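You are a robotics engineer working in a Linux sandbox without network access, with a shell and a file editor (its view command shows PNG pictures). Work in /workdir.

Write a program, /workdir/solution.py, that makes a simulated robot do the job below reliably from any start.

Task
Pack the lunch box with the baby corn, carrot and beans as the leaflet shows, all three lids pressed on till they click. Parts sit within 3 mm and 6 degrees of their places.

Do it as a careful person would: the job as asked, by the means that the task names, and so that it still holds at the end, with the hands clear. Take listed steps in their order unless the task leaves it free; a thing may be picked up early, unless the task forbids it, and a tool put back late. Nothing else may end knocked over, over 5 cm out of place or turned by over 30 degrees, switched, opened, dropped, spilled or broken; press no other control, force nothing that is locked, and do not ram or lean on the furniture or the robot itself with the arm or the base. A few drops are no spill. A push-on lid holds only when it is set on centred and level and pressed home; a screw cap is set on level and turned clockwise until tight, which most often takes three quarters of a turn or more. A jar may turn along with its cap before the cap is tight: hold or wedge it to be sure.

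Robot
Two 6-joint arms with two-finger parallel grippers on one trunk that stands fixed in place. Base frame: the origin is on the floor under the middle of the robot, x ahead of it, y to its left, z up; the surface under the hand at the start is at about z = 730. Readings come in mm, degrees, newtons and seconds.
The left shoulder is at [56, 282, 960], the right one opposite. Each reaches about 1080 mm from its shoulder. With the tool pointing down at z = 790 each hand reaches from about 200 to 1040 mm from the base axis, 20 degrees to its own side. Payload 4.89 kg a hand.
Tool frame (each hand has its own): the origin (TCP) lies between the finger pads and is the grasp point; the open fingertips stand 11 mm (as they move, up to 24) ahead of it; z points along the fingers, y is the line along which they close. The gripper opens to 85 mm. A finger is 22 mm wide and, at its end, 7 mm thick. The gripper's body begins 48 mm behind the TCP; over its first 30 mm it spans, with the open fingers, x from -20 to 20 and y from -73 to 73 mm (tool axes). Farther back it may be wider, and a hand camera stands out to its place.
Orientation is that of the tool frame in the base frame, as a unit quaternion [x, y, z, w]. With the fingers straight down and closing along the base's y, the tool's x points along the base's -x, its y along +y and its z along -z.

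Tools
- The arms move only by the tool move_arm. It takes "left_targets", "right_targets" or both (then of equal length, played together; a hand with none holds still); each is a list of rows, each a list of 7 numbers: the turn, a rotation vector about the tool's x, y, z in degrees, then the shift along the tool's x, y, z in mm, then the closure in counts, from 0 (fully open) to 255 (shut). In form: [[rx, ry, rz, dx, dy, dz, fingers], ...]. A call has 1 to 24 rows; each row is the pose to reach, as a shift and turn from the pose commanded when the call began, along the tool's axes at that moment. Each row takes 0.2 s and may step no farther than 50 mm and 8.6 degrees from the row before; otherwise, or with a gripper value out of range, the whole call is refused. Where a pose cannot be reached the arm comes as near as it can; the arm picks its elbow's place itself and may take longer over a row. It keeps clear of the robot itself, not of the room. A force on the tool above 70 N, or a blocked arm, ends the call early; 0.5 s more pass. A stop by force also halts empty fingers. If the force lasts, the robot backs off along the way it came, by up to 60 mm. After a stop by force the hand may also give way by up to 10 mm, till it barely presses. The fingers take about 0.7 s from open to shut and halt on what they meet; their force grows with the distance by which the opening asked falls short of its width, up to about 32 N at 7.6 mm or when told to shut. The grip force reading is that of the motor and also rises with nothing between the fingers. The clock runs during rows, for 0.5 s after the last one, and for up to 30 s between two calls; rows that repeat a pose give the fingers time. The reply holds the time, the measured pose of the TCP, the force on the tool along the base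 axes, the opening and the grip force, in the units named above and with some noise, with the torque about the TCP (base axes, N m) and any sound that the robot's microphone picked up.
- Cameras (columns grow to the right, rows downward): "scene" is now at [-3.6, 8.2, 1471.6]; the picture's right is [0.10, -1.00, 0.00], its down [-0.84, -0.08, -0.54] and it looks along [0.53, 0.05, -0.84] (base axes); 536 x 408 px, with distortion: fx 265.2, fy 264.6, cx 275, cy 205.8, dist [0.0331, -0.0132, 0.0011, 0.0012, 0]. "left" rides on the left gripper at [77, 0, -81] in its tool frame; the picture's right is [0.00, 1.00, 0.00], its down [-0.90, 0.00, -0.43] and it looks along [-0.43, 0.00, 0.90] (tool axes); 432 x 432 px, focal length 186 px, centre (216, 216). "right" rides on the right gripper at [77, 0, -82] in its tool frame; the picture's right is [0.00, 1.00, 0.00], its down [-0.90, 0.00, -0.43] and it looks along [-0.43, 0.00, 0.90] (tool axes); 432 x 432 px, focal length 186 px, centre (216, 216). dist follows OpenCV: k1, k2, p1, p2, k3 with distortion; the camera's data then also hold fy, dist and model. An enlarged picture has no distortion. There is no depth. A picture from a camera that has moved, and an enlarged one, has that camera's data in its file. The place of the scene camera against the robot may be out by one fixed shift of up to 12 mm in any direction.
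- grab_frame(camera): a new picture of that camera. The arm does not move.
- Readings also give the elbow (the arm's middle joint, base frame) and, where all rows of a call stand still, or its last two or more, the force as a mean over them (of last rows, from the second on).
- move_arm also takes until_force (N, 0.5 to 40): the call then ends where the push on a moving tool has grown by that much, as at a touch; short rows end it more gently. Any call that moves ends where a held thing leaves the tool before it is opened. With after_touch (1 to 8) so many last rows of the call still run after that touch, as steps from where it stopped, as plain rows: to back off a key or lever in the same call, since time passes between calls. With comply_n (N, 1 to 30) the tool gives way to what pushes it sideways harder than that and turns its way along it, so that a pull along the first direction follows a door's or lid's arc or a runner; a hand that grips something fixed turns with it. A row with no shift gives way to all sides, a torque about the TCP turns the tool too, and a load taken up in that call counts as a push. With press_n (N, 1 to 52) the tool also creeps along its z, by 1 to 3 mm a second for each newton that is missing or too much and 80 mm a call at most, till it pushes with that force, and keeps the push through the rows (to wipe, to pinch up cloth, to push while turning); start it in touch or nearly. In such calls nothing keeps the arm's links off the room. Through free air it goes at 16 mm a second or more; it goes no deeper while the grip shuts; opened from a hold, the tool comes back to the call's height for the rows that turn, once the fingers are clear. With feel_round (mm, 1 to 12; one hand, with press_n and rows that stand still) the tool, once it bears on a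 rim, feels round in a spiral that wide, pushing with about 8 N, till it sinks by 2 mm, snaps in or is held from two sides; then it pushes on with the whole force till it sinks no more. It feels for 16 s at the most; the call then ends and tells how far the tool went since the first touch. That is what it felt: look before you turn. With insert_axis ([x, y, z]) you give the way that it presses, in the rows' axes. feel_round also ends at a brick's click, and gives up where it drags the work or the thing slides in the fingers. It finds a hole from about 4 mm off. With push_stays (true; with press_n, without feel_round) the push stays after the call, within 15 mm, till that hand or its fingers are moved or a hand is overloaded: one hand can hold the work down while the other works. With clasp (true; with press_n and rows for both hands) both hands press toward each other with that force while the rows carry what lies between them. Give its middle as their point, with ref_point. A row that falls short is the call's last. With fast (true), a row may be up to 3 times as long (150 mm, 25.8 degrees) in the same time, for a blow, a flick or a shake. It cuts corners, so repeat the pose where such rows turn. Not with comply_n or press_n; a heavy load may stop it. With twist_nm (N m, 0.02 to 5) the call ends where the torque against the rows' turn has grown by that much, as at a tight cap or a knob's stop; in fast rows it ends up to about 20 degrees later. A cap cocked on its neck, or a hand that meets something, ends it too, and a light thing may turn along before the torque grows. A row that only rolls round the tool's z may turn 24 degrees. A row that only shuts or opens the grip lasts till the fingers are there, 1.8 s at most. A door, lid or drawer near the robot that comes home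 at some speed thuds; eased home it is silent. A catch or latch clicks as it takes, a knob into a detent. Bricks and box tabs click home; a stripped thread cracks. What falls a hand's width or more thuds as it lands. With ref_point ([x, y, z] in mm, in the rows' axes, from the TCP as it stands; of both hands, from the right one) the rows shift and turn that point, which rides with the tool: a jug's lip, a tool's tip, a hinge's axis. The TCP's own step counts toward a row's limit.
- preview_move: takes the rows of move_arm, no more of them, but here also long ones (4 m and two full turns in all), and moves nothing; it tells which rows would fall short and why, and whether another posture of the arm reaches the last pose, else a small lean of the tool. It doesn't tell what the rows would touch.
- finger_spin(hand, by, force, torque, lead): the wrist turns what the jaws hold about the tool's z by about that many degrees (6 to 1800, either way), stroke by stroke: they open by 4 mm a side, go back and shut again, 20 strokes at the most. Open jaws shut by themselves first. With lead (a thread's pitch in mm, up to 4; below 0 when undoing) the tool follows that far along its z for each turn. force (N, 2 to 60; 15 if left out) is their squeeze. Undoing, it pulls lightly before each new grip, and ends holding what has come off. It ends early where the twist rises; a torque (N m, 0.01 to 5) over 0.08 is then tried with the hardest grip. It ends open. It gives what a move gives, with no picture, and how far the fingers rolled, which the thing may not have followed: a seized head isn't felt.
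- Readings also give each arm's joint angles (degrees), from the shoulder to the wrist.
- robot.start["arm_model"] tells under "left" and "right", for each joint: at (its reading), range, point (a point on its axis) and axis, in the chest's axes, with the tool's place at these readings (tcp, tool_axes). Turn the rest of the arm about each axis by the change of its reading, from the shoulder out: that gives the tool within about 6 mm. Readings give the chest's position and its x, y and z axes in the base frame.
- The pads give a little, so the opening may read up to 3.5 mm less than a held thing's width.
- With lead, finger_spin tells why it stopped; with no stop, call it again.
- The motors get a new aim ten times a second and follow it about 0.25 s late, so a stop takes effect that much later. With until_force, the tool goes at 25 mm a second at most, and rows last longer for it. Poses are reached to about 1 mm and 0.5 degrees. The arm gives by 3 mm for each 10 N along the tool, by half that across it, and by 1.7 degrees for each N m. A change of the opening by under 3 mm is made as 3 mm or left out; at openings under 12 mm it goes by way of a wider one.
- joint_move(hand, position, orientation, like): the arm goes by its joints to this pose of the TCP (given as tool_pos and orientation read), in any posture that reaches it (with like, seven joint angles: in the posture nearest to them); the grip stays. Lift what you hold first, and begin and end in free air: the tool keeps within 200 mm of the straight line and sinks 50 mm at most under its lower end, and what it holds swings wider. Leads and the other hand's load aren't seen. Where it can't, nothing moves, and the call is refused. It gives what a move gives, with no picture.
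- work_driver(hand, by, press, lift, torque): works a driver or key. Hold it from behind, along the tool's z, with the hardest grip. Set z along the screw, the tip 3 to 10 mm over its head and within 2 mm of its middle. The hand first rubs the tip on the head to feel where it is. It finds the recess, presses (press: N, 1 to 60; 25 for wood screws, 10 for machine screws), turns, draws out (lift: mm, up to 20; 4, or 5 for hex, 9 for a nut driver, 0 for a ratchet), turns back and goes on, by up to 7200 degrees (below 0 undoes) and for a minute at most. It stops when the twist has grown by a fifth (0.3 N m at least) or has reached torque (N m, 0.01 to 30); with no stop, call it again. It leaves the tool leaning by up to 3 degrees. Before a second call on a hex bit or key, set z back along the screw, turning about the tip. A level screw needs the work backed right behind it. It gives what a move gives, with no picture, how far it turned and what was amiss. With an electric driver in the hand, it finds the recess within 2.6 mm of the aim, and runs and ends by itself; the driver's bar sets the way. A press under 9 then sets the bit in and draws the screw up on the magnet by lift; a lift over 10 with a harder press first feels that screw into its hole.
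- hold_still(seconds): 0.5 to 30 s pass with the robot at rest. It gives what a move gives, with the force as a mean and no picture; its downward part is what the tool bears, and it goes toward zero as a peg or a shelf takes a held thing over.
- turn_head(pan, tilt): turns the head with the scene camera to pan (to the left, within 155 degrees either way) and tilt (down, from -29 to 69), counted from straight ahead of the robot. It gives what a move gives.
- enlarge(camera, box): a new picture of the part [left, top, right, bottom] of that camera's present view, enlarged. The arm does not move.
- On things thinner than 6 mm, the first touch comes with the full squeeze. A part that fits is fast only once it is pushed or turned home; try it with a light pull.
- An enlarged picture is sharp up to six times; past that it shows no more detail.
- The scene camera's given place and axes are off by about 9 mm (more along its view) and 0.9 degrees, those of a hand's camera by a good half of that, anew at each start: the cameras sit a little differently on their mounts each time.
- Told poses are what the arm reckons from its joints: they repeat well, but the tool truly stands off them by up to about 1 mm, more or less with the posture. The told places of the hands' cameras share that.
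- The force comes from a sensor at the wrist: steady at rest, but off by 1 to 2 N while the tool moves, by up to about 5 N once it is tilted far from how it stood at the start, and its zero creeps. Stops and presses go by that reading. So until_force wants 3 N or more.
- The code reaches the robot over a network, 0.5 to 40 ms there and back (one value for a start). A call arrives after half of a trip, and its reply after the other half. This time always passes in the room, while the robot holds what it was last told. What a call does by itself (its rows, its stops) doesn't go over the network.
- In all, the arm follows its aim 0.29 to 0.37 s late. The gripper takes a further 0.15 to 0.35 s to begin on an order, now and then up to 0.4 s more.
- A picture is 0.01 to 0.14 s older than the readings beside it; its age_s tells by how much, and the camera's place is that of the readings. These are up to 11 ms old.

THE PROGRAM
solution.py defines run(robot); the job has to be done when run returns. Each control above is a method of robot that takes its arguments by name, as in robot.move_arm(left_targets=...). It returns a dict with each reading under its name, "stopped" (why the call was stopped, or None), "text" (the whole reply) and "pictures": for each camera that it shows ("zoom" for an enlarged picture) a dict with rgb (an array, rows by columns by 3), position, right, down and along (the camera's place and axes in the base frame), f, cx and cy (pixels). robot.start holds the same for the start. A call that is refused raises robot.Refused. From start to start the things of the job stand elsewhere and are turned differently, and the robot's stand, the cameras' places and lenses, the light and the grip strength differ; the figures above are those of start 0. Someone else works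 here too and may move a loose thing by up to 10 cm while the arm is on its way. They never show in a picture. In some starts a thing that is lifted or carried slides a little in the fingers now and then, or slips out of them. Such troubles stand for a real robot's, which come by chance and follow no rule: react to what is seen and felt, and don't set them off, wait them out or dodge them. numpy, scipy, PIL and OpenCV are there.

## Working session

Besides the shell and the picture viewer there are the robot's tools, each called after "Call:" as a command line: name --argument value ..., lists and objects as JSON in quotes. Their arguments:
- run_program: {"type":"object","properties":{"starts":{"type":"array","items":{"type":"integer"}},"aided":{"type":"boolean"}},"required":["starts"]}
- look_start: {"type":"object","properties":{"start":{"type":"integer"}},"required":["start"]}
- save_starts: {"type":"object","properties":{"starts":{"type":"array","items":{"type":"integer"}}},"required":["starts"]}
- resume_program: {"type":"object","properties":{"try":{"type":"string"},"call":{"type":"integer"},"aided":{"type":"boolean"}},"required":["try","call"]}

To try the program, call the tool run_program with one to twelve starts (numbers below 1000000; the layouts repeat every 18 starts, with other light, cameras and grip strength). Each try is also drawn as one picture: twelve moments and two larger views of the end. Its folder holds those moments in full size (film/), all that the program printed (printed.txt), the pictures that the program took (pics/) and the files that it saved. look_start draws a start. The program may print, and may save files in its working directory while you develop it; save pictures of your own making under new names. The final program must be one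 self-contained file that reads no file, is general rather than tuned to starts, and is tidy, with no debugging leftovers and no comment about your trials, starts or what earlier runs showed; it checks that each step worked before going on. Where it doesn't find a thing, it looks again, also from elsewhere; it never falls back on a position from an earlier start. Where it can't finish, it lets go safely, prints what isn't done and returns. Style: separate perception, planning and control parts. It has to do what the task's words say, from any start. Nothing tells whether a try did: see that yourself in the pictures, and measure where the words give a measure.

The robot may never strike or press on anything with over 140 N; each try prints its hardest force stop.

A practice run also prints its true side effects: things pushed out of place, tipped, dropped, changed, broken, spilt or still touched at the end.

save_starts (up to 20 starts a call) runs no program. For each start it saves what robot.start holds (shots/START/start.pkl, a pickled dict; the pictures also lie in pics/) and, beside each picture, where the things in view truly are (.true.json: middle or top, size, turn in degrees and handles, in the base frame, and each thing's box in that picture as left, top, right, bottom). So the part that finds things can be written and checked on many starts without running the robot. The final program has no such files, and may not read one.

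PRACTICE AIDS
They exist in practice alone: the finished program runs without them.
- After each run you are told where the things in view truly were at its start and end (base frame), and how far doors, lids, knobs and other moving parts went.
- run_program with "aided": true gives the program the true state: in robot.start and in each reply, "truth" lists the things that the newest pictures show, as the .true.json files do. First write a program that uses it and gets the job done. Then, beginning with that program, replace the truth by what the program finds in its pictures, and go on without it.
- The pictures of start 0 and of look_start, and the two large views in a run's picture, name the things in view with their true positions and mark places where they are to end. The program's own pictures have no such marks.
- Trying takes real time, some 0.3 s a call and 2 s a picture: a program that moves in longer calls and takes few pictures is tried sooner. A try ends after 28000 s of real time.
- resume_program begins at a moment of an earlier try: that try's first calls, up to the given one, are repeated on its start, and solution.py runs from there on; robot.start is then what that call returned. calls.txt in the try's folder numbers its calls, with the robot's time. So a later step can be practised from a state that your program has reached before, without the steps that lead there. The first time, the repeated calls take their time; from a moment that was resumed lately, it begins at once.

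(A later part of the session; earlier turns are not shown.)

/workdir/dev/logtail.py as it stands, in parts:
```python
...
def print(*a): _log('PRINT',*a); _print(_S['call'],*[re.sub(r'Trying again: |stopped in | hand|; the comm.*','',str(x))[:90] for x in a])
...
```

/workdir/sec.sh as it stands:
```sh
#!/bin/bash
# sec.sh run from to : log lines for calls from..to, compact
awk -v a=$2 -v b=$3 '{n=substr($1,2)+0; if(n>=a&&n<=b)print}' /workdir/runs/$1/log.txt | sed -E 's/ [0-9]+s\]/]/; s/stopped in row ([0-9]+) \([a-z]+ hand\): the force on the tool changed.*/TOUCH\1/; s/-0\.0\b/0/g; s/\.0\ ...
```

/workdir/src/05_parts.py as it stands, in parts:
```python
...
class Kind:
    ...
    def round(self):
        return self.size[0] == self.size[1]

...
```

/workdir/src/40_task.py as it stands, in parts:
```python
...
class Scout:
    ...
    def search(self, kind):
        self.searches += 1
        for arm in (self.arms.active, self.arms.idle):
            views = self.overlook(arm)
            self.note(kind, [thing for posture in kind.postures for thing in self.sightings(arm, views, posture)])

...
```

Call:
run_program --starts '[112,113,114,115,116,117,118,119,120,121,122,123]'

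```text
start 112: the program ran to its end; ended at 831 s after 637 calls; force stops 0; side effects: none; picture: runs/044_start112/film.png
truly, at the start (base frame, mm): divider middle [547.0, 55.0, 757.0], turned 0.0 degrees; divider middle [547.0, -95.0, 757.0], turned 0.0 degrees; baby corn cob middle [537.0, 362.0, 749.0], turned 106.0 degrees; carrot baton middle [604.0, 278.0, 748.0], turned -98.0 degrees; trimmed bean middle [430.0, 394.0, 744.0], turned 96.0 degrees; baby corn cob middle [352.0, 213.0, 749.0], turned 59.0 degrees; carrot baton middle [553.0, 199.0, 748.0], turned -118.0 degrees; trimmed bean middle [629.0, 381.0, 735.0], turned -88.0 degrees; baby corn cob middle [289.0, -46.0, 749.0], turned 82.0 degrees; carrot baton middle [636.0, 135.0, 744.0], turned -116.0 degrees; trimmed bean middle [331.0, 349.0, 747.0], turned -29.0 degrees; sauce pot middle [329.0, -138.0, 753.0], turned -84.0 degrees; short chopstick middle [315.0, -295.0, 754.0], turned -90.0 degrees; short chopstick middle [355.0, -295.0, 754.0], turned -90.0 degrees; sauce pot lid middle [403.0, -270.0, 748.0], turned -90.0 degrees; lunch box lid middle [588.0, -378.0, 752.0], turned -113.0 degrees
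truly, at the end (base frame, mm): divider middle [424.0, 21.0, 761.0], turned 90.0 degrees; divider middle [424.0, -29.0, 761.0], turned -90.0 degrees; baby corn cob middle [424.0, 35.0, 753.0], turned -2.0 degrees; carrot baton middle [424.0, -18.0, 752.0], turned -180.0 degrees; trimmed bean middle [423.0, -40.0, 751.0], turned 0.0 degrees; baby corn cob middle [423.0, 51.0, 753.0], turned -1.0 degrees; carrot baton middle [423.0, 9.0, 752.0], turned 180.0 degrees; trimmed bean middle [423.0, -52.0, 751.0], turned -180.0 degrees; baby corn cob middle [423.0, 67.0, 753.0], turned -1.0 degrees; carrot baton middle [423.0, -4.0, 752.0], turned 179.0 degrees; trimmed bean middle [424.0, -64.0, 751.0], turned 0.0 degrees; sauce pot middle [424.0, -97.0, 757.0], turned -104.0 degrees; sauce pot lid middle [424.0, -97.0, 770.0], turned -155.0 degrees; lunch box lid middle [423.0, -19.0, 792.0], turned -90.0 degrees; chopstick cover middle [423.0, -19.0, 798.0], turned -90.0 degrees
637 The lunch box is packed and all three lids clicked.

start 113: the program ran to its end; ended at 1032 s after 777 calls; force stops 0; side effects: none; picture: runs/044_start113/film.png
truly, at the start (base frame, mm): divider middle [747.0, 55.0, 757.0], turned 0.0 degrees; divider middle [747.0, -95.0, 757.0], turned 0.0 degrees; baby corn cob middle [809.0, 243.0, 749.0], turned 85.0 degrees; carrot baton middle [756.0, 395.0, 745.0], turned -112.0 degrees; trimmed bean middle [748.0, 237.0, 747.0], turned -121.0 degrees; baby corn cob middle [512.0, 390.0, 737.0], turned 4.0 degrees; carrot baton middle [652.0, 369.0, 748.0], turned -46.0 degrees; trimmed bean middle [602.0, 141.0, 747.0], turned -169.0 degrees; baby corn cob middle [523.0, 282.0, 749.0], turned 81.0 degrees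; carrot baton middle [476.0, 73.0, 745.0], turned -72.0 degrees; trimmed bean middle [794.0, -17.0, 747.0], turned -45.0 degrees; sauce pot middle [513.0, -115.0, 753.0], turned -47.0 degrees; short chopstick middle [515.0, -295.0, 754.0], turned -90.0 degrees; short chopstick middle [555.0, -295.0, 754.0], turned -90.0 degrees; sauce pot lid middle [603.0, -270.0, 748.0], turned -90.0 degrees; lunch box lid middle [765.0, -341.0, 752.0], turned -83.0 degrees
truly, at the end (base frame, mm): divider middle [624.0, 20.0, 761.0], turned 90.0 degrees; divider middle [624.0, -29.0, 761.0], turned -90.0 degrees; baby corn cob middle [624.0, 68.0, 753.0], turned -2.0 degrees; carrot baton middle [624.0, -5.0, 752.0], turned 180.0 degrees; trimmed bean middle [624.0, -65.0, 751.0], turned -180.0 degrees; baby corn cob middle [623.0, 51.0, 753.0], turned 0.0 degrees; carrot baton middle [624.0, 9.0, 752.0], turned 0.0 degrees; trimmed bean middle [624.0, -52.0, 751.0], turned -180.0 degrees; baby corn cob middle [624.0, 36.0, 753.0], turned 1.0 degrees; carrot baton middle [622.0, -19.0, 752.0], turned 0.0 degrees; trimmed bean middle [625.0, -40.0, 751.0], turned 0.0 degrees; sauce pot middle [624.0, -98.0, 757.0], turned -57.0 degrees; sauce pot lid middle [624.0, -98.0, 770.0], turned -150.0 degrees; lunch box lid middle [624.0, -20.0, 792.0], turned -90.0 degrees; chopstick cover middle [624.0, -20.0, 798.0], turned -90.0 degrees
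262 the baby corn has to be taken afresh
302 row 3 (left): the held thing left the tool
318 row 3 (left): the held thing left the tool
335 row 3 (left): the held thing left the tool
432 the carrot touched down too early
650 the fingers met something on the way to the box lid
777 The lunch box is packed and all three lids clicked.

start 114: the program ran to its end; ended at 869 s after 676 calls; force stops 0; side effects: none; picture: runs/044_start114/film.png
truly, at the start (base frame, mm): divider middle [597.0, 5.0, 757.0], turned 0.0 degrees; divider middle [597.0, -145.0, 757.0], turned 0.0 degrees; baby corn cob middle [700.0, 161.0, 737.0], turned -124.0 degrees; carrot baton middle [411.0, 107.0, 748.0], turned 86.0 degrees; trimmed bean middle [346.0, 159.0, 747.0], turned -44.0 degrees; baby corn cob middle [656.0, -100.0, 749.0], turned 73.0 degrees; carrot baton middle [497.0, 332.0, 748.0], turned 103.0 degrees; trimmed bean middle [601.0, 325.0, 747.0], turned -17.0 degrees; baby corn cob middle [647.0, 24.0, 749.0], turned 123.0 degrees; carrot baton middle [480.0, 111.0, 748.0], turned 83.0 degrees; trimmed bean middle [320.0, 28.0, 735.0], turned 86.0 degrees; sauce pot middle [372.0, -165.0, 753.0], turned 88.0 degrees; short chopstick middle [365.0, -345.0, 754.0], turned -90.0 degrees; short chopstick middle [405.0, -345.0, 754.0], turned -90.0 degrees; sauce pot lid middle [453.0, -320.0, 748.0], turned -90.0 degrees; lunch box lid middle [600.0, -397.0, 752.0], turned 85.0 degrees
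truly, at the end (base frame, mm): divider middle [474.0, -30.0, 761.0], turned 90.0 degrees; divider middle [474.0, -80.0, 761.0], turned -90.0 degrees; baby corn cob middle [474.0, 2.0, 753.0], turned 0.0 degrees; carrot baton middle [474.0, -68.0, 752.0], turned 180.0 degrees; trimmed bean middle [474.0, -90.0, 751.0], turned 0.0 degrees; baby corn cob middle [474.0, 17.0, 753.0], turned -1.0 degrees; carrot baton middle [473.0, -55.0, 752.0], turned -1.0 degrees; trimmed bean middle [474.0, -116.0, 751.0], turned 0.0 degrees; baby corn cob middle [474.0, -15.0, 753.0], turned 1.0 degrees; carrot baton middle [474.0, -41.0, 752.0], turned 0.0 degrees; trimmed bean middle [474.0, -102.0, 751.0], turned -180.0 degrees; sauce pot middle [475.0, -147.0, 757.0], turned 58.0 degrees; short chopstick middle [479.0, -70.0, 795.0], turned -90.0 degrees; short chopstick middle [470.0, -70.0, 795.0], turned -90.0 degrees; sauce pot lid middle [475.0, -147.0, 770.0], turned -149.0 degrees; lunch box lid middle [474.0, -70.0, 792.0], turned 90.0 degrees
255 the baby corn has to be taken afresh
454 the bean has to be taken afresh
676 The lunch box is packed and all three lids clicked.

start 115: the program ran to its end; ended at 894 s after 670 calls; force stops 0; side effects: none; picture: runs/044_start115/film.png
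truly, at the start (base frame, mm): divider middle [547.0, 55.0, 757.0], turned 0.0 degrees; divider middle [547.0, -95.0, 757.0], turned 0.0 degrees; baby corn cob middle [309.0, 147.0, 749.0], turned -160.0 degrees; carrot baton middle [444.0, 358.0, 748.0], turned 99.0 degrees; trimmed bean middle [548.0, 196.0, 747.0], turned -170.0 degrees; baby corn cob middle [604.0, 18.0, 749.0], turned -134.0 degrees; carrot baton middle [633.0, 378.0, 736.0], turned 131.0 degrees; trimmed bean middle [509.0, 356.0, 747.0], turned -35.0 degrees; baby corn cob middle [586.0, 146.0, 749.0], turned -3.0 degrees; carrot baton middle [288.0, -8.0, 748.0], turned -83.0 degrees; trimmed bean middle [303.0, 410.0, 735.0], turned -151.0 degrees; sauce pot middle [285.0, -134.0, 753.0], turned 53.0 degrees; short chopstick middle [315.0, -295.0, 754.0], turned -90.0 degrees; short chopstick middle [355.0, -295.0, 754.0], turned -90.0 degrees; sauce pot lid middle [403.0, -270.0, 748.0], turned -90.0 degrees; lunch box lid middle [563.0, -295.0, 752.0], turned -90.0 degrees
truly, at the end (base frame, mm): divider middle [425.0, 21.0, 761.0], turned 90.0 degrees; divider middle [424.0, -28.0, 761.0], turned -90.0 degrees; baby corn cob middle [425.0, 36.0, 753.0], turned 1.0 degrees; carrot baton middle [426.0, -18.0, 752.0], turned 0.0 degrees; trimmed bean middle [425.0, -39.0, 751.0], turned -180.0 degrees; baby corn cob middle [425.0, 69.0, 753.0], turned -1.0 degrees; carrot baton middle [425.0, -4.0, 752.0], turned -180.0 degrees; trimmed bean middle [425.0, -63.0, 751.0], turned 0.0 degrees; baby corn cob middle [424.0, 52.0, 753.0], turned 0.0 degrees; carrot baton middle [425.0, 10.0, 752.0], turned 0.0 degrees; trimmed bean middle [424.0, -51.0, 751.0], turned -180.0 degrees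; sauce pot middle [425.0, -97.0, 757.0], turned 43.0 degrees; sauce pot lid middle [425.0, -97.0, 770.0], turned -145.0 degrees; lunch box lid middle [425.0, -19.0, 792.0], turned -90.0 degrees; chopstick cover middle [425.0, -19.0, 798.0], turned -90.0 degrees
547 the fingers missed the box lid
670 The lunch box is packed and all three lids clicked.

start 116: the program ran to its end; ended at 887 s after 680 calls; force stops 0; side effects: none; picture: runs/044_start116/film.png
truly, at the start (base frame, mm): divider middle [697.0, 55.0, 757.0], turned 0.0 degrees; divider middle [697.0, -95.0, 757.0], turned 0.0 degrees; baby corn cob middle [724.0, 414.0, 737.0], turned 160.0 degrees; carrot baton middle [446.0, 363.0, 748.0], turned 16.0 degrees; trimmed bean middle [624.0, 337.0, 747.0], turned -79.0 degrees; baby corn cob middle [677.0, 235.0, 749.0], turned 152.0 degrees; carrot baton middle [780.0, 283.0, 746.0], turned 169.0 degrees; trimmed bean middle [536.0, 206.0, 747.0], turned 13.0 degrees; baby corn cob middle [477.0, 280.0, 749.0], turned 16.0 degrees; carrot baton middle [668.0, 25.0, 748.0], turned -85.0 degrees; trimmed bean middle [449.0, 77.0, 747.0], turned -37.0 degrees; sauce pot middle [436.0, -46.0, 753.0], turned -180.0 degrees; short chopstick middle [465.0, -295.0, 754.0], turned -90.0 degrees; short chopstick middle [505.0, -295.0, 754.0], turned -90.0 degrees; sauce pot lid middle [553.0, -270.0, 748.0], turned -90.0 degrees; lunch box lid middle [713.0, -295.0, 752.0], turned -90.0 degrees
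truly, at the end (base frame, mm): divider middle [574.0, 21.0, 761.0], turned 90.0 degrees; divider middle [574.0, -29.0, 761.0], turned -90.0 degrees; baby corn cob middle [574.0, 51.0, 753.0], turned 1.0 degrees; carrot baton middle [574.0, -19.0, 752.0], turned 0.0 degrees; trimmed bean middle [574.0, -52.0, 751.0], turned -180.0 degrees; baby corn cob middle [574.0, 68.0, 753.0], turned -1.0 degrees; carrot baton middle [573.0, -5.0, 752.0], turned -180.0 degrees; trimmed bean middle [574.0, -40.0, 751.0], turned 0.0 degrees; baby corn cob middle [574.0, 36.0, 753.0], turned 2.0 degrees; carrot baton middle [574.0, 10.0, 752.0], turned 0.0 degrees; trimmed bean middle [574.0, -64.0, 751.0], turned 0.0 degrees; sauce pot middle [574.0, -98.0, 757.0], turned -167.0 degrees; short chopstick middle [579.0, -19.0, 795.0], turned -90.0 degrees; short chopstick middle [569.0, -19.0, 795.0], turned -90.0 degrees; sauce pot lid middle [574.0, -98.0, 770.0], turned -124.0 degrees; lunch box lid middle [573.0, -19.0, 792.0], turned -90.0 degrees
680 The lunch box is packed and all three lids clicked.

start 117: the program ran to its end; ended at 969 s after 781 calls; force stops 0; side effects: none; picture: runs/044_start117/film.png
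truly, at the start (base frame, mm): divider middle [597.0, 155.0, 757.0], turned 0.0 degrees; divider middle [597.0, 5.0, 757.0], turned 0.0 degrees; baby corn cob middle [681.0, 401.0, 746.0], turned -22.0 degrees; carrot baton middle [632.0, 311.0, 748.0], turned -136.0 degrees; trimmed bean middle [314.0, 352.0, 735.0], turned -70.0 degrees; baby corn cob middle [451.0, 263.0, 749.0], turned 159.0 degrees; carrot baton middle [680.0, 142.0, 746.0], turned 10.0 degrees; trimmed bean middle [409.0, 522.0, 735.0], turned -3.0 degrees; baby corn cob middle [627.0, 22.0, 749.0], turned -98.0 degrees; carrot baton middle [458.0, 363.0, 748.0], turned -11.0 degrees; trimmed bean middle [390.0, -34.0, 747.0], turned -87.0 degrees; sauce pot middle [453.0, -85.0, 753.0], turned -90.0 degrees; short chopstick middle [365.0, -195.0, 754.0], turned -90.0 degrees; short chopstick middle [405.0, -195.0, 754.0], turned -90.0 degrees; sauce pot lid middle [453.0, -170.0, 748.0], turned -90.0 degrees; lunch box lid middle [613.0, -195.0, 752.0], turned -90.0 degrees
truly, at the end (base frame, mm): divider middle [473.0, 70.0, 761.0], turned 90.0 degrees; divider middle [474.0, 120.0, 761.0], turned 90.0 degrees; baby corn cob middle [474.0, 150.0, 753.0], turned 0.0 degrees; carrot baton middle [474.0, 95.0, 752.0], turned 180.0 degrees; trimmed bean middle [476.0, 36.0, 751.0], turned -179.0 degrees; baby corn cob middle [474.0, 136.0, 753.0], turned 2.0 degrees; carrot baton middle [475.0, 82.0, 752.0], turned 0.0 degrees; trimmed bean middle [474.0, 48.0, 751.0], turned 0.0 degrees; baby corn cob middle [474.0, 167.0, 753.0], turned -2.0 degrees; carrot baton middle [474.0, 109.0, 752.0], turned 0.0 degrees; trimmed bean middle [474.0, 60.0, 751.0], turned 0.0 degrees; sauce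 pot middle [475.0, 3.0, 757.0], turned -139.0 degrees; sauce pot lid middle [475.0, 3.0, 770.0], turned -145.0 degrees; lunch box lid middle [473.0, 81.0, 792.0], turned -90.0 degrees; chopstick cover middle [473.0, 81.0, 798.0], turned -90.0 degrees; green tray middle [473.0, -685.0, 745.0], turned -90.0 degrees
89 row 5 (left): the held thing left the tool
167 row 3 (left): the held thing left the tool
183 row 3 (left): the held thing left the tool
199 row 3 (left): the held thing left the tool
215 row 3 (left): the held thing left the tool
234 the baby corn has to be taken afresh
781 The lunch box is packed and all three lids clicked.

start 118: the program ran to its end; ended at 933 s after 704 calls; force stops 0; side effects: none; picture: runs/044_start118/film.png
truly, at the start (base frame, mm): divider middle [597.0, 155.0, 757.0], turned 0.0 degrees; divider middle [597.0, 5.0, 757.0], turned 0.0 degrees; baby corn cob middle [558.0, 389.0, 749.0], turned 172.0 degrees; carrot baton middle [616.0, 490.0, 745.0], turned -134.0 degrees; trimmed bean middle [491.0, 482.0, 747.0], turned 57.0 degrees; baby corn cob middle [359.0, 209.0, 749.0], turned -6.0 degrees; carrot baton middle [342.0, 478.0, 748.0], turned 56.0 degrees; trimmed bean middle [662.0, 190.0, 747.0], turned -140.0 degrees; baby corn cob middle [403.0, 449.0, 749.0], turned -95.0 degrees; carrot baton middle [682.0, 373.0, 746.0], turned 165.0 degrees; trimmed bean middle [402.0, 313.0, 747.0], turned 138.0 degrees; sauce pot middle [339.0, 65.0, 753.0], turned -15.0 degrees; short chopstick middle [365.0, -195.0, 754.0], turned -90.0 degrees; short chopstick middle [405.0, -195.0, 754.0], turned -90.0 degrees; sauce pot lid middle [453.0, -170.0, 748.0], turned -90.0 degrees; lunch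 box lid middle [607.0, -244.0, 752.0], turned 92.0 degrees
truly, at the end (base frame, mm): divider middle [473.0, 120.0, 761.0], turned 90.0 degrees; divider middle [473.0, 70.0, 761.0], turned 90.0 degrees; baby corn cob middle [474.0, 167.0, 753.0], turned -1.0 degrees; carrot baton middle [473.0, 95.0, 752.0], turned 0.0 degrees; trimmed bean middle [473.0, 46.0, 751.0], turned 0.0 degrees; baby corn cob middle [474.0, 135.0, 753.0], turned 1.0 degrees; carrot baton middle [474.0, 81.0, 752.0], turned 0.0 degrees; trimmed bean middle [474.0, 35.0, 751.0], turned -180.0 degrees; baby corn cob middle [473.0, 150.0, 753.0], turned 0.0 degrees; carrot baton middle [474.0, 109.0, 752.0], turned 180.0 degrees; trimmed bean middle [474.0, 60.0, 751.0], turned 180.0 degrees; sauce pot middle [474.0, 1.0, 757.0], turned -5.0 degrees; sauce pot lid middle [474.0, 1.0, 770.0], turned -140.0 degrees; lunch box lid middle [473.0, 80.0, 792.0], turned 90.0 degrees; chopstick cover middle [473.0, 80.0, 798.0], turned -90.0 degrees; green tray middle [473.0, -685.0, 745.0], turned -90.0 degrees
291 the carrot touched down too early
304 the carrot touched down too early
311 the carrot has to be taken afresh
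332 the carrot touched down too early
368 the carrot has to be taken afresh
585 the box lid has to be taken afresh
704 The lunch box is packed and all three lids clicked.

start 119: the program ran to its end; ended at 968 s after 762 calls; force stops 0; side effects: none; picture: runs/044_start119/film.png
truly, at the start (base frame, mm): divider middle [697.0, 105.0, 757.0], turned 0.0 degrees; divider middle [697.0, -45.0, 757.0], turned 0.0 degrees; baby corn cob middle [527.0, 405.0, 749.0], turned 175.0 degrees; carrot baton middle [474.0, 195.0, 748.0], turned 136.0 degrees; trimmed bean middle [714.0, 327.0, 747.0], turned -176.0 degrees; baby corn cob middle [764.0, 278.0, 749.0], turned 26.0 degrees; carrot baton middle [655.0, 252.0, 748.0], turned -120.0 degrees; trimmed bean middle [413.0, 298.0, 735.0], turned 107.0 degrees; baby corn cob middle [717.0, 446.0, 737.0], turned -165.0 degrees; carrot baton middle [559.0, 442.0, 736.0], turned 4.0 degrees; trimmed bean middle [438.0, 10.0, 747.0], turned 28.0 degrees; sauce pot middle [790.0, 36.0, 748.0], turned 99.0 degrees; short chopstick middle [465.0, -245.0, 754.0], turned -90.0 degrees; short chopstick middle [505.0, -245.0, 754.0], turned -90.0 degrees; sauce pot lid middle [548.0, -267.0, 748.0], turned 79.0 degrees; lunch box lid middle [713.0, -245.0, 752.0], turned -90.0 degrees
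truly, at the end (base frame, mm): divider middle [573.0, 70.0, 761.0], turned 90.0 degrees; divider middle [574.0, 19.0, 761.0], turned -90.0 degrees; baby corn cob middle [574.0, 117.0, 753.0], turned -1.0 degrees; carrot baton middle [574.0, 30.0, 752.0], turned -180.0 degrees; trimmed bean middle [574.0, -15.0, 751.0], turned -180.0 degrees; baby corn cob middle [573.0, 100.0, 753.0], turned 0.0 degrees; carrot baton middle [574.0, 58.0, 752.0], turned 180.0 degrees; trimmed bean middle [572.0, -3.0, 751.0], turned 0.0 degrees; baby corn cob middle [573.0, 85.0, 753.0], turned 1.0 degrees; carrot baton middle [573.0, 44.0, 752.0], turned 0.0 degrees; trimmed bean middle [573.0, 10.0, 751.0], turned 0.0 degrees; sauce pot middle [575.0, -47.0, 757.0], turned 12.0 degrees; short chopstick middle [578.0, 31.0, 795.0], turned -90.0 degrees; short chopstick middle [568.0, 30.0, 795.0], turned -90.0 degrees; sauce pot lid middle [575.0, -47.0, 770.0], turned -1.0 degrees; lunch box lid middle [573.0, 30.0, 792.0], turned -90.0 degrees
207 the baby corn has to be taken afresh
301 the carrot touched down too early
386 the carrot has to be taken afresh
531 the bean touched down too early
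762 The lunch box is packed and all three lids clicked.

start 120: the program ran to its end; ended at 885 s after 683 calls; force stops 0; side effects: none; picture: runs/044_start120/film.png
truly, at the start (base frame, mm): divider middle [747.0, 105.0, 757.0], turned 0.0 degrees; divider middle [747.0, -45.0, 757.0], turned 0.0 degrees; baby corn cob middle [730.0, 356.0, 749.0], turned -79.0 degrees; carrot baton middle [468.0, 412.0, 736.0], turned 80.0 degrees; trimmed bean middle [796.0, 216.0, 747.0], turned -7.0 degrees; baby corn cob middle [767.0, 478.0, 737.0], turned 150.0 degrees; carrot baton middle [551.0, 446.0, 736.0], turned 3.0 degrees; trimmed bean middle [563.0, 342.0, 747.0], turned 112.0 degrees; baby corn cob middle [676.0, 454.0, 743.0], turned 103.0 degrees; carrot baton middle [559.0, 224.0, 748.0], turned 37.0 degrees; trimmed bean middle [812.0, 157.0, 747.0], turned -11.0 degrees; sauce pot middle [508.0, -5.0, 753.0], turned -15.0 degrees; short chopstick middle [515.0, -245.0, 754.0], turned -90.0 degrees; short chopstick middle [555.0, -245.0, 754.0], turned -90.0 degrees; sauce pot lid middle [601.0, -313.0, 748.0], turned 5.0 degrees; lunch box lid middle [776.0, -311.0, 752.0], turned -92.0 degrees
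truly, at the end (base frame, mm): divider middle [622.0, 69.0, 761.0], turned 90.0 degrees; divider middle [623.0, 20.0, 761.0], turned 90.0 degrees; baby corn cob middle [623.0, 117.0, 753.0], turned -1.0 degrees; carrot baton middle [622.0, 45.0, 752.0], turned 0.0 degrees; trimmed bean middle [623.0, -16.0, 751.0], turned -1.0 degrees; baby corn cob middle [623.0, 100.0, 753.0], turned 0.0 degrees; carrot baton middle [623.0, 30.0, 752.0], turned 0.0 degrees; trimmed bean middle [623.0, 9.0, 751.0], turned 180.0 degrees; baby corn cob middle [623.0, 84.0, 753.0], turned 1.0 degrees; carrot baton middle [623.0, 58.0, 752.0], turned 0.0 degrees; trimmed bean middle [622.0, -2.0, 751.0], turned 0.0 degrees; sauce pot middle [623.0, -49.0, 757.0], turned -25.0 degrees; short chopstick middle [628.0, 30.0, 795.0], turned -90.0 degrees; short chopstick middle [618.0, 30.0, 795.0], turned -90.0 degrees; sauce pot lid middle [623.0, -49.0, 770.0], turned -45.0 degrees; lunch box lid middle [623.0, 30.0, 792.0], turned -90.0 degrees
350 the bean touched down too early
431 the bean touched down too early
465 the bean touched down too early
683 The lunch box is packed and all three lids clicked.

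start 121: the program ran to its end; ended at 1053 s after 869 calls; force stops 0; side effects: none; picture: runs/044_start121/film.png
truly, at the start (base frame, mm): divider middle [647.0, 105.0, 757.0], turned 0.0 degrees; divider middle [647.0, -45.0, 757.0], turned 0.0 degrees; baby corn cob middle [509.0, 250.0, 749.0], turned 94.0 degrees; carrot baton middle [410.0, 448.0, 743.0], turned -35.0 degrees; trimmed bean middle [369.0, 220.0, 735.0], turned 102.0 degrees; baby corn cob middle [582.0, 168.0, 749.0], turned -171.0 degrees; carrot baton middle [408.0, 128.0, 748.0], turned -162.0 degrees; trimmed bean middle [601.0, 50.0, 747.0], turned -97.0 degrees; baby corn cob middle [614.0, 426.0, 749.0], turned 15.0 degrees; carrot baton middle [512.0, 351.0, 748.0], turned 83.0 degrees; trimmed bean middle [441.0, 350.0, 747.0], turned 40.0 degrees; sauce pot middle [402.0, -65.0, 753.0], turned -28.0 degrees; short chopstick middle [415.0, -245.0, 754.0], turned -90.0 degrees; short chopstick middle [455.0, -245.0, 754.0], turned -90.0 degrees; sauce pot lid middle [503.0, -220.0, 748.0], turned -90.0 degrees; lunch box lid middle [664.0, -222.0, 752.0], turned -86.0 degrees
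truly, at the end (base frame, mm): divider middle [523.0, 21.0, 761.0], turned 90.0 degrees; divider middle [522.0, 71.0, 761.0], turned -90.0 degrees; baby corn cob middle [523.0, 119.0, 753.0], turned -1.0 degrees; carrot baton middle [522.0, 47.0, 752.0], turned 179.0 degrees; trimmed bean middle [523.0, 10.0, 751.0], turned -180.0 degrees; baby corn cob middle [523.0, 102.0, 753.0], turned 0.0 degrees; carrot baton middle [523.0, 60.0, 752.0], turned 180.0 degrees; trimmed bean middle [523.0, -15.0, 751.0], turned 0.0 degrees; baby corn cob middle [523.0, 86.0, 753.0], turned -1.0 degrees; carrot baton middle [524.0, 32.0, 752.0], turned 0.0 degrees; trimmed bean middle [524.0, -2.0, 751.0], turned 0.0 degrees; sauce pot middle [523.0, -48.0, 757.0], turned -28.0 degrees; sauce pot lid middle [523.0, -48.0, 770.0], turned -160.0 degrees; lunch box lid middle [523.0, 31.0, 792.0], turned -90.0 degrees; chopstick cover middle [523.0, 31.0, 798.0], turned -90.0 degrees; green tray middle [523.0, -735.0, 745.0], turned -90.0 degrees
250 the baby corn has to be taken afresh
387 the carrot is not where it was
433 the fingers met something on the way to the carrot
542 the bean has to be taken afresh
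620 the bean has to be taken afresh
869 The lunch box is packed and all three lids clicked.

start 122: the program ran to its end; ended at 831 s after 653 calls; force stops 0; side effects: none; picture: runs/044_start122/film.png
truly, at the start (base frame, mm): divider middle [697.0, 5.0, 757.0], turned 0.0 degrees; divider middle [697.0, -145.0, 757.0], turned 0.0 degrees; baby corn cob middle [578.0, 218.0, 749.0], turned 81.0 degrees; carrot baton middle [518.0, 258.0, 748.0], turned 131.0 degrees; trimmed bean middle [522.0, 349.0, 743.0], turned 112.0 degrees; baby corn cob middle [799.0, -35.0, 737.0], turned 79.0 degrees; carrot baton middle [752.0, 127.0, 748.0], turned -141.0 degrees; trimmed bean middle [464.0, -61.0, 747.0], turned 37.0 degrees; baby corn cob middle [709.0, 197.0, 749.0], turned 18.0 degrees; carrot baton middle [458.0, 36.0, 748.0], turned 75.0 degrees; trimmed bean middle [579.0, 130.0, 747.0], turned -14.0 degrees; sauce pot middle [754.0, -186.0, 753.0], turned -36.0 degrees; short chopstick middle [465.0, -345.0, 754.0], turned -90.0 degrees; short chopstick middle [505.0, -345.0, 754.0], turned -90.0 degrees; sauce pot lid middle [553.0, -320.0, 748.0], turned -90.0 degrees; lunch box lid middle [713.0, -345.0, 752.0], turned -90.0 degrees
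truly, at the end (base frame, mm): divider middle [573.0, -30.0, 761.0], turned 90.0 degrees; divider middle [573.0, -80.0, 761.0], turned -90.0 degrees; baby corn cob middle [573.0, 1.0, 753.0], turned 0.0 degrees; carrot baton middle [574.0, -41.0, 752.0], turned -180.0 degrees; trimmed bean middle [573.0, -103.0, 751.0], turned -1.0 degrees; baby corn cob middle [574.0, -14.0, 753.0], turned 1.0 degrees; carrot baton middle [574.0, -69.0, 752.0], turned -180.0 degrees; trimmed bean middle [574.0, -90.0, 751.0], turned 0.0 degrees; baby corn cob middle [574.0, 17.0, 753.0], turned -1.0 degrees; carrot baton middle [574.0, -55.0, 752.0], turned -180.0 degrees; trimmed bean middle [575.0, -115.0, 751.0], turned 0.0 degrees; sauce pot middle [575.0, -148.0, 757.0], turned -66.0 degrees; sauce pot lid middle [575.0, -148.0, 770.0], turned -150.0 degrees; lunch box lid middle [574.0, -70.0, 792.0], turned -90.0 degrees; chopstick cover middle [574.0, -70.0, 798.0], turned -90.0 degrees
653 The lunch box is packed and all three lids clicked.

start 123: the program ran to its end; ended at 957 s after 747 calls; force stops 0; side effects: none; picture: runs/044_start123/film.png
truly, at the start (base frame, mm): divider middle [697.0, 105.0, 757.0], turned 0.0 degrees; divider middle [697.0, -45.0, 757.0], turned 0.0 degrees; baby corn cob middle [741.0, 345.0, 749.0], turned 180.0 degrees; carrot baton middle [609.0, 287.0, 748.0], turned -97.0 degrees; trimmed bean middle [635.0, 175.0, 747.0], turned 165.0 degrees; baby corn cob middle [659.0, 447.0, 737.0], turned -178.0 degrees; carrot baton middle [514.0, 423.0, 748.0], turned 36.0 degrees; trimmed bean middle [438.0, 252.0, 747.0], turned -148.0 degrees; baby corn cob middle [724.0, 376.0, 749.0], turned -175.0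 degrees; carrot baton middle [747.0, 68.0, 748.0], turned 46.0 degrees; trimmed bean middle [413.0, 94.0, 735.0], turned 98.0 degrees; sauce pot middle [462.0, -55.0, 753.0], turned -52.0 degrees; short chopstick middle [465.0, -245.0, 754.0], turned -90.0 degrees; short chopstick middle [505.0, -245.0, 754.0], turned -90.0 degrees; sauce pot lid middle [553.0, -220.0, 748.0], turned -90.0 degrees; lunch box lid middle [713.0, -245.0, 752.0], turned -90.0 degrees
truly, at the end (base frame, mm): divider middle [574.0, 70.0, 761.0], turned 90.0 degrees; divider middle [574.0, 20.0, 761.0], turned 90.0 degrees; baby corn cob middle [574.0, 84.0, 753.0], turned -1.0 degrees; carrot baton middle [574.0, 58.0, 752.0], turned -180.0 degrees; trimmed bean middle [574.0, -16.0, 751.0], turned -180.0 degrees; baby corn cob middle [573.0, 101.0, 753.0], turned 0.0 degrees; carrot baton middle [574.0, 31.0, 752.0], turned 0.0 degrees; trimmed bean middle [574.0, 9.0, 751.0], turned -180.0 degrees; baby corn cob middle [574.0, 117.0, 753.0], turned -1.0 degrees; carrot baton middle [574.0, 45.0, 752.0], turned 0.0 degrees; trimmed bean middle [574.0, -3.0, 751.0], turned 0.0 degrees; sauce pot middle [574.0, -48.0, 757.0], turned -72.0 degrees; short chopstick middle [569.0, 30.0, 795.0], turned -90.0 degrees; short chopstick middle [578.0, 30.0, 795.0], turned -90.0 degrees; sauce pot lid middle [574.0, -48.0, 770.0], turned -160.0 degrees; lunch box lid middle [574.0, 30.0, 792.0], turned -90.0 degrees
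153 the baby corn has to be taken afresh
209 the baby corn has to be taken afresh
316 the baby corn has to be taken afresh
747 The lunch box is packed and all three lids clicked.
```

```bash
cd /workdir; ls runs/044_start117 runs/044_start117/film; grep -l "truly" -r runs/044_start117 --include=*.txt --include=*.json | head; ls dev
```

```text
runs/044_start117:
calls.txt
film
film.png
log.pkl
log.txt
pics
printed.txt
solution.py

runs/044_start117/film:
00_0s.png
01_30s.png
02_72s.png
03_108s.png
04_158s.png
05_227s.png
06_320s.png
07_449s.png
08_615s.png
09_729s.png
10_858s.png
11_969s.png
col.py
collect.py
cover.py
drops.py
e1.py
e10.py
e11.py
e12.py
e2.py
e3.py
e4.py
e5.py
e6.py
e7.py
e8.py
e9.py
ed.py
exp_div.py
exp_drag.py
exp_drop.py
exp_edge.py
exp_flat.py
exp_lid.py
exp_reach.py
exp_rel.py
exp_rel2.py
exp_rel3.py
exp_stress.py
fine.py
holds.py
land.py
lg.py
logtail.py
low.py
low2.py
miss.py
mock.py
p1.py
p10.py
p11.py
p12.py
p2.py
p3.py
p4.py
p5.py
p6.py
p7.py
p8.py
p9.py
q1.py
q2.py
reg.py
rel.py
resume_head.py
rows.py
rows2.py
sv.py
t1.py
t2.py
t3.py
t4.py
util.py
why.py
```

View /workdir/runs/044_start117/film.png

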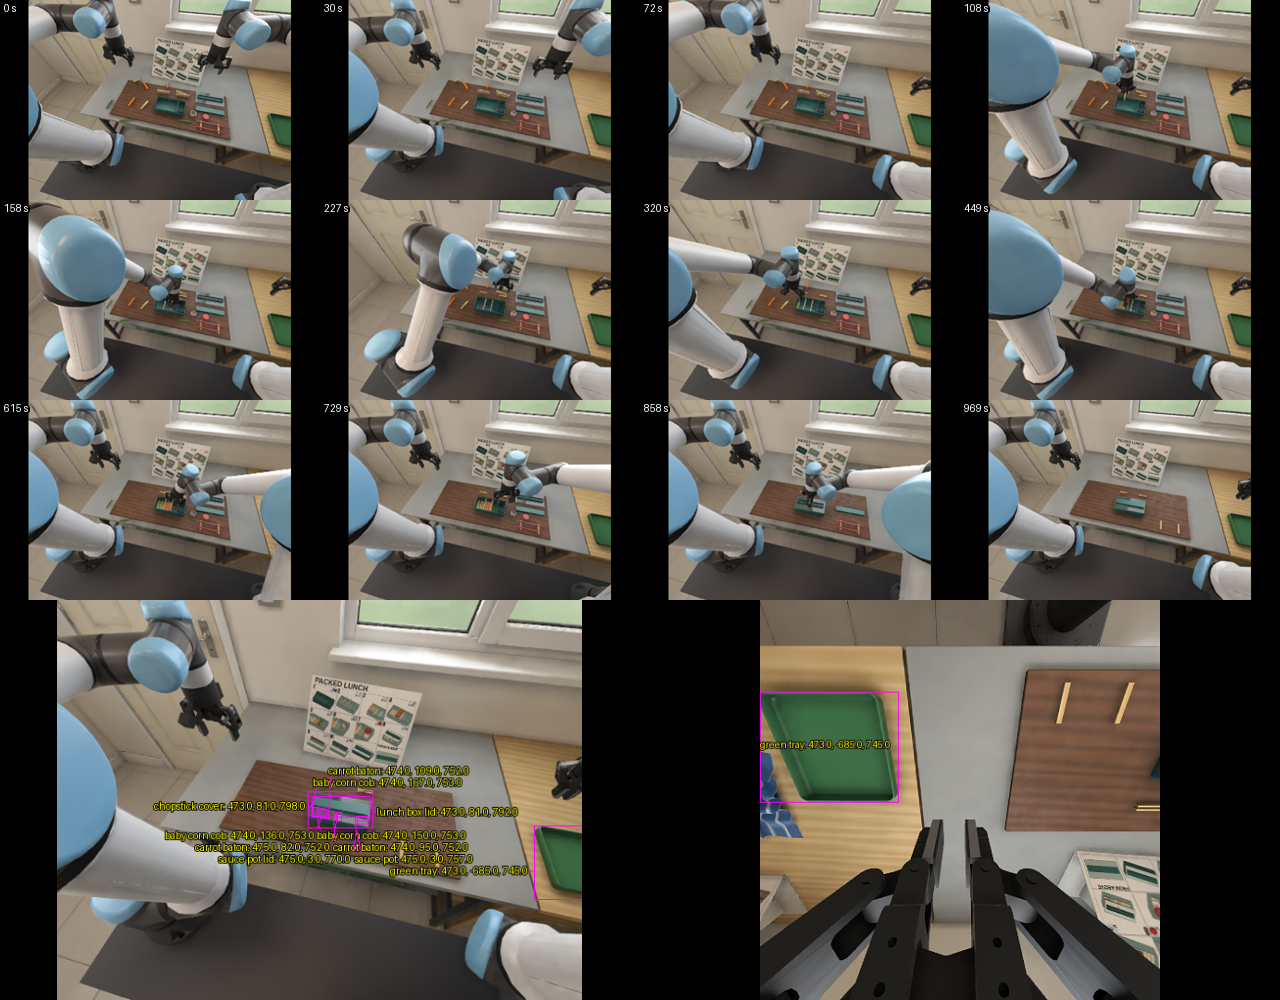

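```bash
cd /workdir && cat > dev/final.py <<'EOF'
"""final.py prefix: last measured errors of each row, pot and dividers"""
import sys,re,glob,ast,numpy as np
A={}
for d in sorted(glob.glob(f'/workdir/runs/{sys.argv[1]}*')):
    last={}
    for l in open(d+'/log.txt'):
        m=re.search(r'ROW ([a-z ]+) v\d+ (\[.*?\]\]) true',l)
        if m: last[m[1]]=ast.literal_eval(m[2])
        m=re.search(r'PLACED (sauce pot|sauce pot lid|box lid|chopstick cover) (\[.*\])',l)
        if m: v=ast.literal_eval(m[2]); last[m[1]]=[[v[0],v[1],v[3]]]
    print(d[-3:],' | '.join(f"{k[-6:]} "+' '.join(f'{x:.1f},{y:.1f}' for x,y,_ in v) for k,v in last.items()))
    for k,v in last.items(): A.setdefault(k,[]).extend(v)
for k,v in A.items(): v=np.array(v); print(k,'mean',v.mean(0).round(2),'sd',v.std(0).round(2),'max',np.hypot(v[:,0],v[:,1]).max().round(1),abs(v[:,2]).max())
EOF
python dev/final.py 044; ./sec.sh 044_start117 158 168 170 | grep -v identify; ./sec.sh 044_start117 224 234 170 | grep -v identify
```

```text
112 y corn -0.4,-0.6 0.2,0.1 -0.8,-0.4 | carrot -0.1,0.4 -0.1,0.1 -0.7,0.6 | bean -0.4,0.1 -0.1,0.1 -0.3,0.2 | ce pot -0.1,-0.3 | ot lid 0.0,0.3 | ox lid -0.0,0.0 | pstick -0.2,0.3 -0.2,0.7 |  cover -0.6,0.3
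113 y corn 0.0,0.2 0.0,0.9 -1.3,0.5 | carrot 0.0,0.5 -1.8,-0.0 -0.0,0.4 | bean 0.4,-0.1 0.2,0.3 0.1,0.7 | ce pot 0.4,-0.4 | ot lid 0.0,-0.3 | ox lid -0.1,0.0 | pstick -1.9,-0.1 -0.3,1.0 |  cover -0.9,-0.5
114 y corn -0.1,-0.6 -0.4,0.2 0.0,0.1 | carrot 0.3,-0.1 0.2,-0.1 -0.6,-0.2 | bean 0.3,-0.3 0.5,-0.9 0.2,0.1 | ce pot -0.0,0.6 | ot lid 0.1,0.0 | ox lid -0.0,0.1 | pstick 0.2,0.7 0.2,0.7 |  cover -0.6,-0.7
115 y corn 0.2,0.5 -0.2,0.7 -1.1,0.4 | carrot 0.6,-0.0 0.9,-0.6 0.1,0.0 | bean -0.1,-0.4 0.2,0.4 -0.7,0.1 | ce pot 0.0,-0.0 | ot lid 0.4,-0.5 | ox lid 0.0,0.1 | pstick -0.5,0.3 -0.3,0.4 |  cover -0.5,-0.3
116 y corn 0.1,-0.1 -0.5,0.9 -0.0,-0.2 | carrot 0.4,0.1 0.7,-0.7 -0.1,-0.4 | bean -0.1,-0.9 0.4,-0.2 0.0,-0.6 | ce pot 0.7,0.3 | ot lid -0.0,-0.2 | ox lid -0.0,0.0 | pstick -0.0,0.3 -0.4,0.5 |  cover -0.9,0.0
117 y corn -0.2,-0.4 0.0,0.5 -0.0,-0.9 | carrot 0.1,0.0 1.3,-0.1 -0.1,0.0 | bean 0.1,-0.4 2.6,0.2 0.1,-0.3 | ce pot 0.1,0.7 | ot lid -0.2,0.4 | ox lid -0.1,-0.1 | pstick 0.2,0.0 -1.0,0.6 |  cover -0.7,0.3
118 y corn -0.0,-0.4 0.3,-0.0 -0.7,-0.8 | carrot 0.5,-0.0 0.3,-0.2 -0.0,0.0 | bean 0.0,-0.3 0.3,-0.3 -1.0,-1.2 | ce pot 0.6,0.2 | ot lid -0.2,0.2 | ox lid 0.1,0.0 | pstick 0.0,0.1 -0.6,0.2 |  cover -0.9,0.1
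119 y corn 0.1,-0.6 -0.5,0.4 -0.6,-0.7 | carrot 0.5,-0.2 0.1,-0.7 -0.1,-0.8 | bean -0.4,-0.2 -0.4,-0.3 -1.4,-0.1 | ce pot -1.0,0.0 | ot lid 0.4,-0.3 | ox lid 0.0,0.1 | pstick 0.1,-0.6 -1.2,0.2 |  cover -0.9,-0.1
120 y corn 0.1,-0.0 -0.7,0.2 0.1,0.1 | carrot 0.3,0.2 -0.0,-0.3 -1.0,0.1 | bean -0.6,-0.4 -0.3,-0.9 -0.8,0.9 | ce pot 1.1,-0.7 | ot lid 0.1,-0.3 | ox lid -0.0,0.1 | pstick -0.1,0.2 -0.1,0.1 |  cover -1.4,0.4
121 y corn -0.3,0.7 -0.4,0.7 -0.2,0.5 | carrot 0.2,0.6 0.7,-0.1 -0.7,1.1 | bean -0.5,-0.2 -0.1,-0.2 0.4,-0.7 | ce pot 0.1,0.1 | ot lid 0.5,-0.8 | ox lid 0.0,-0.0 | pstick -0.0,-0.2 -0.5,0.8 |  cover -0.5,-0.2
122 y corn 0.1,-0.2 0.0,0.7 -1.0,0.1 | carrot 0.4,-0.1 0.1,-0.2 0.6,-0.1 | bean 0.1,-0.2 1.1,-0.4 -0.9,-0.3 | ce pot 0.1,0.2 | ot lid -0.3,0.2 | ox lid 0.0,0.0 | pstick -0.3,0.4 -0.3,0.1 |  cover -0.6,-0.1
123 y corn -0.2,0.6 0.2,0.1 -0.5,0.8 | carrot 0.9,-0.1 0.9,0.3 0.5,0.3 | bean -0.1,-0.1 0.0,-0.4 0.3,0.1 | ce pot -0.1,0.1 | ot lid -0.1,-0.3 | ox lid -0.1,-0.0 | pstick -0.1,-0.1 -0.1,0.1 |  cover -0.9,-0.1
baby corn mean [-0.24  0.11 -0.31] sd [0.39 0.51 1.24] max 1.4 2.4
carrot mean [ 0.15 -0.01 -0.06] sd [0.58 0.38 0.29] max 1.8 1.2
bean mean [-0.02 -0.2  -0.03] sd [0.65 0.43 0.33] max 2.6 1.0
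sauce pot mean [0.16 0.07 0.  ] sd [0.5  0.38 0.  ] max 1.3 0.0
sauce pot lid mean [ 0.06 -0.13  0.  ] sd [0.25 0.34 0.  ] max 0.9 0.0
box lid mean [-0.02  0.03  0.01] sd [0.06 0.06 0.03] max 0.1 0.1
chopstick mean [-0.31  0.28 -0.06] sd [0.47 0.35 0.26] max 1.9 0.7
chopstick cover mean [-0.78 -0.08 -0.08] sd [0.24 0.31 0.09] max 1.5 0.2
[160] l inspect/travel 5 [624.2,23.7,845.3,-95.5,-0.2,0.2] F [-0.7,-0.4,0.2] T [0.03,-0.12,0.01] w 84.9 0.1 
[161] fit #169 inspect baby corn [626.4,22.8,749.8,-97.7,1.5,-0.3] d [1.5,2,-6.3,-2.2,-6.9,0] q 0.99
[161] recognise #170 inspect baby corn [626.4,22.8,749.8,-97.7,1.5,0] d [0.5,2,-6.4,-2.1,1.5,0] q 0.99
[162] GRASP baby corn [626.4,22.8,749.2,-97.7,0,0] hold [0,0,-9.4,-90,0,0] 85.2 -0.5
[163] l travel 16 [626.1,23.1,786.4,-7.5,-0.1,0.1] F [-0.2,0,1] T [-0.01,-0.06,0.01] w 84.9 0.1 
[164] l probe 7 [626,23.3,758.3,-7.5,-0.1,0.1] F [0.1,0,0.9] T [0,-0.01,0.02] w 84.9 0.1 
[165] l grip 1 [626.3,23.4,759.9,-7.5,-0.1,-0.1] F [-0.2,1.4,3.4] T [-0.09,0.03,-0.01] w 79.5 6 
[167] l lay_aside/travel 18 [626.3,23.4,818.3,-7.5,-0.1,0.1] F [-0.4,0.1,0.2] T [-0.02,-0.06,-0.01] w 78 0.1 stopped in row 3 (left hand): the held thing left the tool; t
[167] PRINT Trying again: stopped in row 3 (left hand): the held thing left the tool; the commanded pose is now the measured one
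[168] l recover 3 [626.5,23.4,818.5,-7.5,-0.1,0.1] F [0,0.2,0.5] T [-0.05,-0.01,-0.02] w 78 0 
[224] l inspect/travel 5 [624,19.2,845,-95.1,0.1,0.1] F [-0.5,0.4,0.5] T [-0.08,-0.07,0.02] w 84.9 0.1 
[225] fit #181 inspect baby corn [626,18.1,749,-97.3,1,-0.3] d [1.8,2.4,-7.2,-2.2,-7.1,0] q 0.98
[225] recognise #182 inspect baby corn [626,18.1,749,-97.3,1,0] d [0.8,2.4,-7.4,-2.2,1,0] q 0.98
[226] GRASP baby corn [626,18.1,749.2,-97.3,0,0] hold [0,0,-9.4,-90,0,0] 85.2 -0.5
[227] l travel 16 [625.8,17.8,786.8,-7.3,0.1,-0.1] F [0.4,0.3,0.4] T [-0.04,0.04,0.01] w 84.9 0 
[228] l probe 7 [625.6,17.8,758.8,-7.3,0.1,-0.1] F [0.1,0.2,0.3] T [-0.03,0,0.01] w 84.9 0.1 
[229] l grip 1 [625.6,17.7,758.9,-7.3,0.1,-0.1] F [0,-0.1,0.7] T [-0.02,0,0.03] w 81.9 13.8 
[231] l lay_aside/travel 18 [601.8,79.5,844.5,82.6,0.1,-0.1] F [0.5,-0.3,-0.1] T [0.04,0.05,0] w 81.9 13.5 
[232] l lay_aside/probe 24 [601.8,79.8,785.7,82.5,0.1,-0.1] F [-0.4,0.1,0.2] T [-0.02,-0.06,0.01] w 81.9 13.2 
[233] l lay_aside/probe 11 [602.3,79.7,758.8,82.5,0.1,-0.1] F [-0.3,0.2,0.8] T [-0.03,-0.04,0.02] w 81.9 13.7 
[234] l lay_aside/let_go/grip 1 [602.3,79.7,758.8,82.5,0.1,-0.1] F [-0.2,0.2,0.6] T [-0.02,-0.03,0.01] w 85.2 0 
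[234] PRINT Trying again: the baby corn has to be taken afresh
```

```bash
cd /workdir && ./sec.sh 044_start113 294 303 170 | grep -v identify; ./sec.sh 044_start113 344 356 170 | grep -v identify; grep -h "GRASP baby" runs/044*/log.txt | sed -E 's/.*hold \[([-0-9.]+), [-0-9.]+, ([-0-9.]+), ([-0-9.]+), ([-0-9.]+).*\] ([0-9.]+) .*/\1 \2 \3 \4 \5/' | sort | uniq -c
```

```text
[296] l inspect/travel 5 [477.6,74.4,844.7,-75.5,0,0] F [0.3,-0.1,0.1] T [0.03,0.05,0.02] w 85.2 0.2 
[297] fit #219 inspect carrot [476.3,73.3,745.8,107.6,9.4,-24] d [-0.2,1.8,-3.2,4.9,9,-13.5] q 1
[297] recognise #220 inspect carrot [476.3,73.3,745.8,107.6,9.4,-21.8] d [-0.2,1.2,-3.5,3.2,9.4,-21.8] q 0.99
[298] GRASP carrot [476.3,73.3,745.8,107.6,9.4,-24] hold [-30,0,-23.6,-180,0,0] 24 -6.3
[299] l travel 8 [483.8,48.4,802.4,-72.4,-9.4,-0.1] F [-0.3,0.1,-0.8] T [-0.03,-0.05,0.03] w 24.4 0 
[300] l probe 7 [484.4,48.5,774.2,-72.4,-9.4,-0.1] F [-0.5,0.5,-0.2] T [-0.07,-0.09,0.03] w 24.4 0.1 
[301] l grip 1 [483.4,48,775.4,-72.3,-9.4,-0.2] F [-3,-0.5,1.1] T [0.02,0.06,0.05] w 12 22.3 
[302] l travel 16 [484,48.4,828.3,-72.3,-9.4,-0.2] F [-0.6,0.1,-0.9] T [-0.02,-0.08,0.01] w 7.6 0 stopped in row 3 (left hand): the held thing left the tool; the commande
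[302] PRINT Trying again: stopped in row 3 (left hand): the held thing left the tool; the commanded pose is now the measured one
[303] l recover 3 [484.1,48.4,828.3,-72.3,-9.4,-0.2] F [-0.4,0.4,-0.9] T [-0.08,-0.06,0.01] w 7.6 0 
[345] l inspect/travel 5 [477.1,73.8,845.1,109.4,-0.2,-0.1] F [0.2,-0.2,-0.5] T [0.01,0.03,-0.01] w 85.2 0 
[346] fit #228 inspect carrot [474.7,74.3,744.4,107.6,9.8,-24.2] d [3.3,3.5,-6.7,-2.8,-5.8,-14.6] q 0.9
[346] recognise #229 inspect carrot [474.7,74.3,744.4,107.6,9.7,-22.6] d [1.2,2.4,-7.8,-1.9,9.7,-22.6] q 0.88
[347] GRASP carrot [474.7,74.3,744.4,107.6,9.8,-24.2] hold [-30,0,-23.6,-180,0,0] 24 -6.3
[348] l travel 24 [482.8,49.7,845.6,-69.4,-9.9,-0.2] F [-0.7,-0.3,-1.2] T [0.02,-0.11,0.03] w 23.6 0 
[349] l travel 5 [483,50,800.5,-72.2,-9.8,-0.1] F [-0.6,-0.1,-0.3] T [0.03,-0.08,0] w 23.6 0 
[350] l probe 7 [482.8,49.8,773.1,-72.2,-9.8,-0.1] F [-0.5,-0.6,-0.1] T [0.1,-0.07,0.04] w 23.6 0 
[351] l grip 1 [482.6,49.8,773.4,-72.2,-9.8,-0.1] F [-0.5,-0.2,0] T [0.05,-0.06,0.02] w 12.8 22.6 
[352] l travel 16 [653.9,-53.7,845.6,0.2,0,-0.2] F [-0.6,-0.2,-0.3] T [0.02,-0.08,0.01] w 12.8 22.1 
[353] fit #230 check_hold carrot [623.9,-54.6,821.4,180,0.2,0.2] d [-0.3,0.7,0,-0.2,0,0] q 0.68
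[353] fit #231 check_hold carrot [624,-54.6,821.4,180,0.2,0.2] d [-0.4,0.7,0,-0.2,0,0] q 0.66
[353] fit #232 check_hold carrot [621.9,-53.3,833.3,179.9,-13.6,0.2] d [1.6,-0.5,12,-0.2,-13.8,0] q 0.86
[354] fit #233 check_base/measure box [623,-20.1,764,0,0,0] d [-0.3,0.4,0,0.1,0,0] q 1
[354] fit #234 check_base/measure box [623,-20.1,764,0,0,0] d [-0.3,0.4,0,0.1,0,0] q 1
[354] RELEASE [-12.3,-13.1,17.2,-17.3]
[355] l lower 6 [641,-2.9,841.8,0.1,-17.1,0] F [-0.5,0.1,-1.2] T [-0.03,-0.09,0.02] w 12.8 22 
[356] l lower/settle 3 [640.7,-3.7,841.4,0.1,-17.1,0] F [0.1,0.4,-1.1] T [-0.1,-0.01,-0.03] w 12.8 22.2 
      4 -0.0 -9.4 -90.0 -0.0 85.2
      1 -1.5 -9.4 -90.0 -0.0 85.2
      2 -24.0 -21.6 0.0 -0.0 24.48
      1 -30.0 -21.6 -180.0 -0.0 21.4
      3 -30.0 -21.6 -180.0 -0.0 26.4
     34 -30.0 -21.6 0.0 -0.0 24.0
      1 -36.0 -23.4 -180.0 -0.0 18.4
      2 0.0 -9.4 -90.0 -0.0 85.2
```

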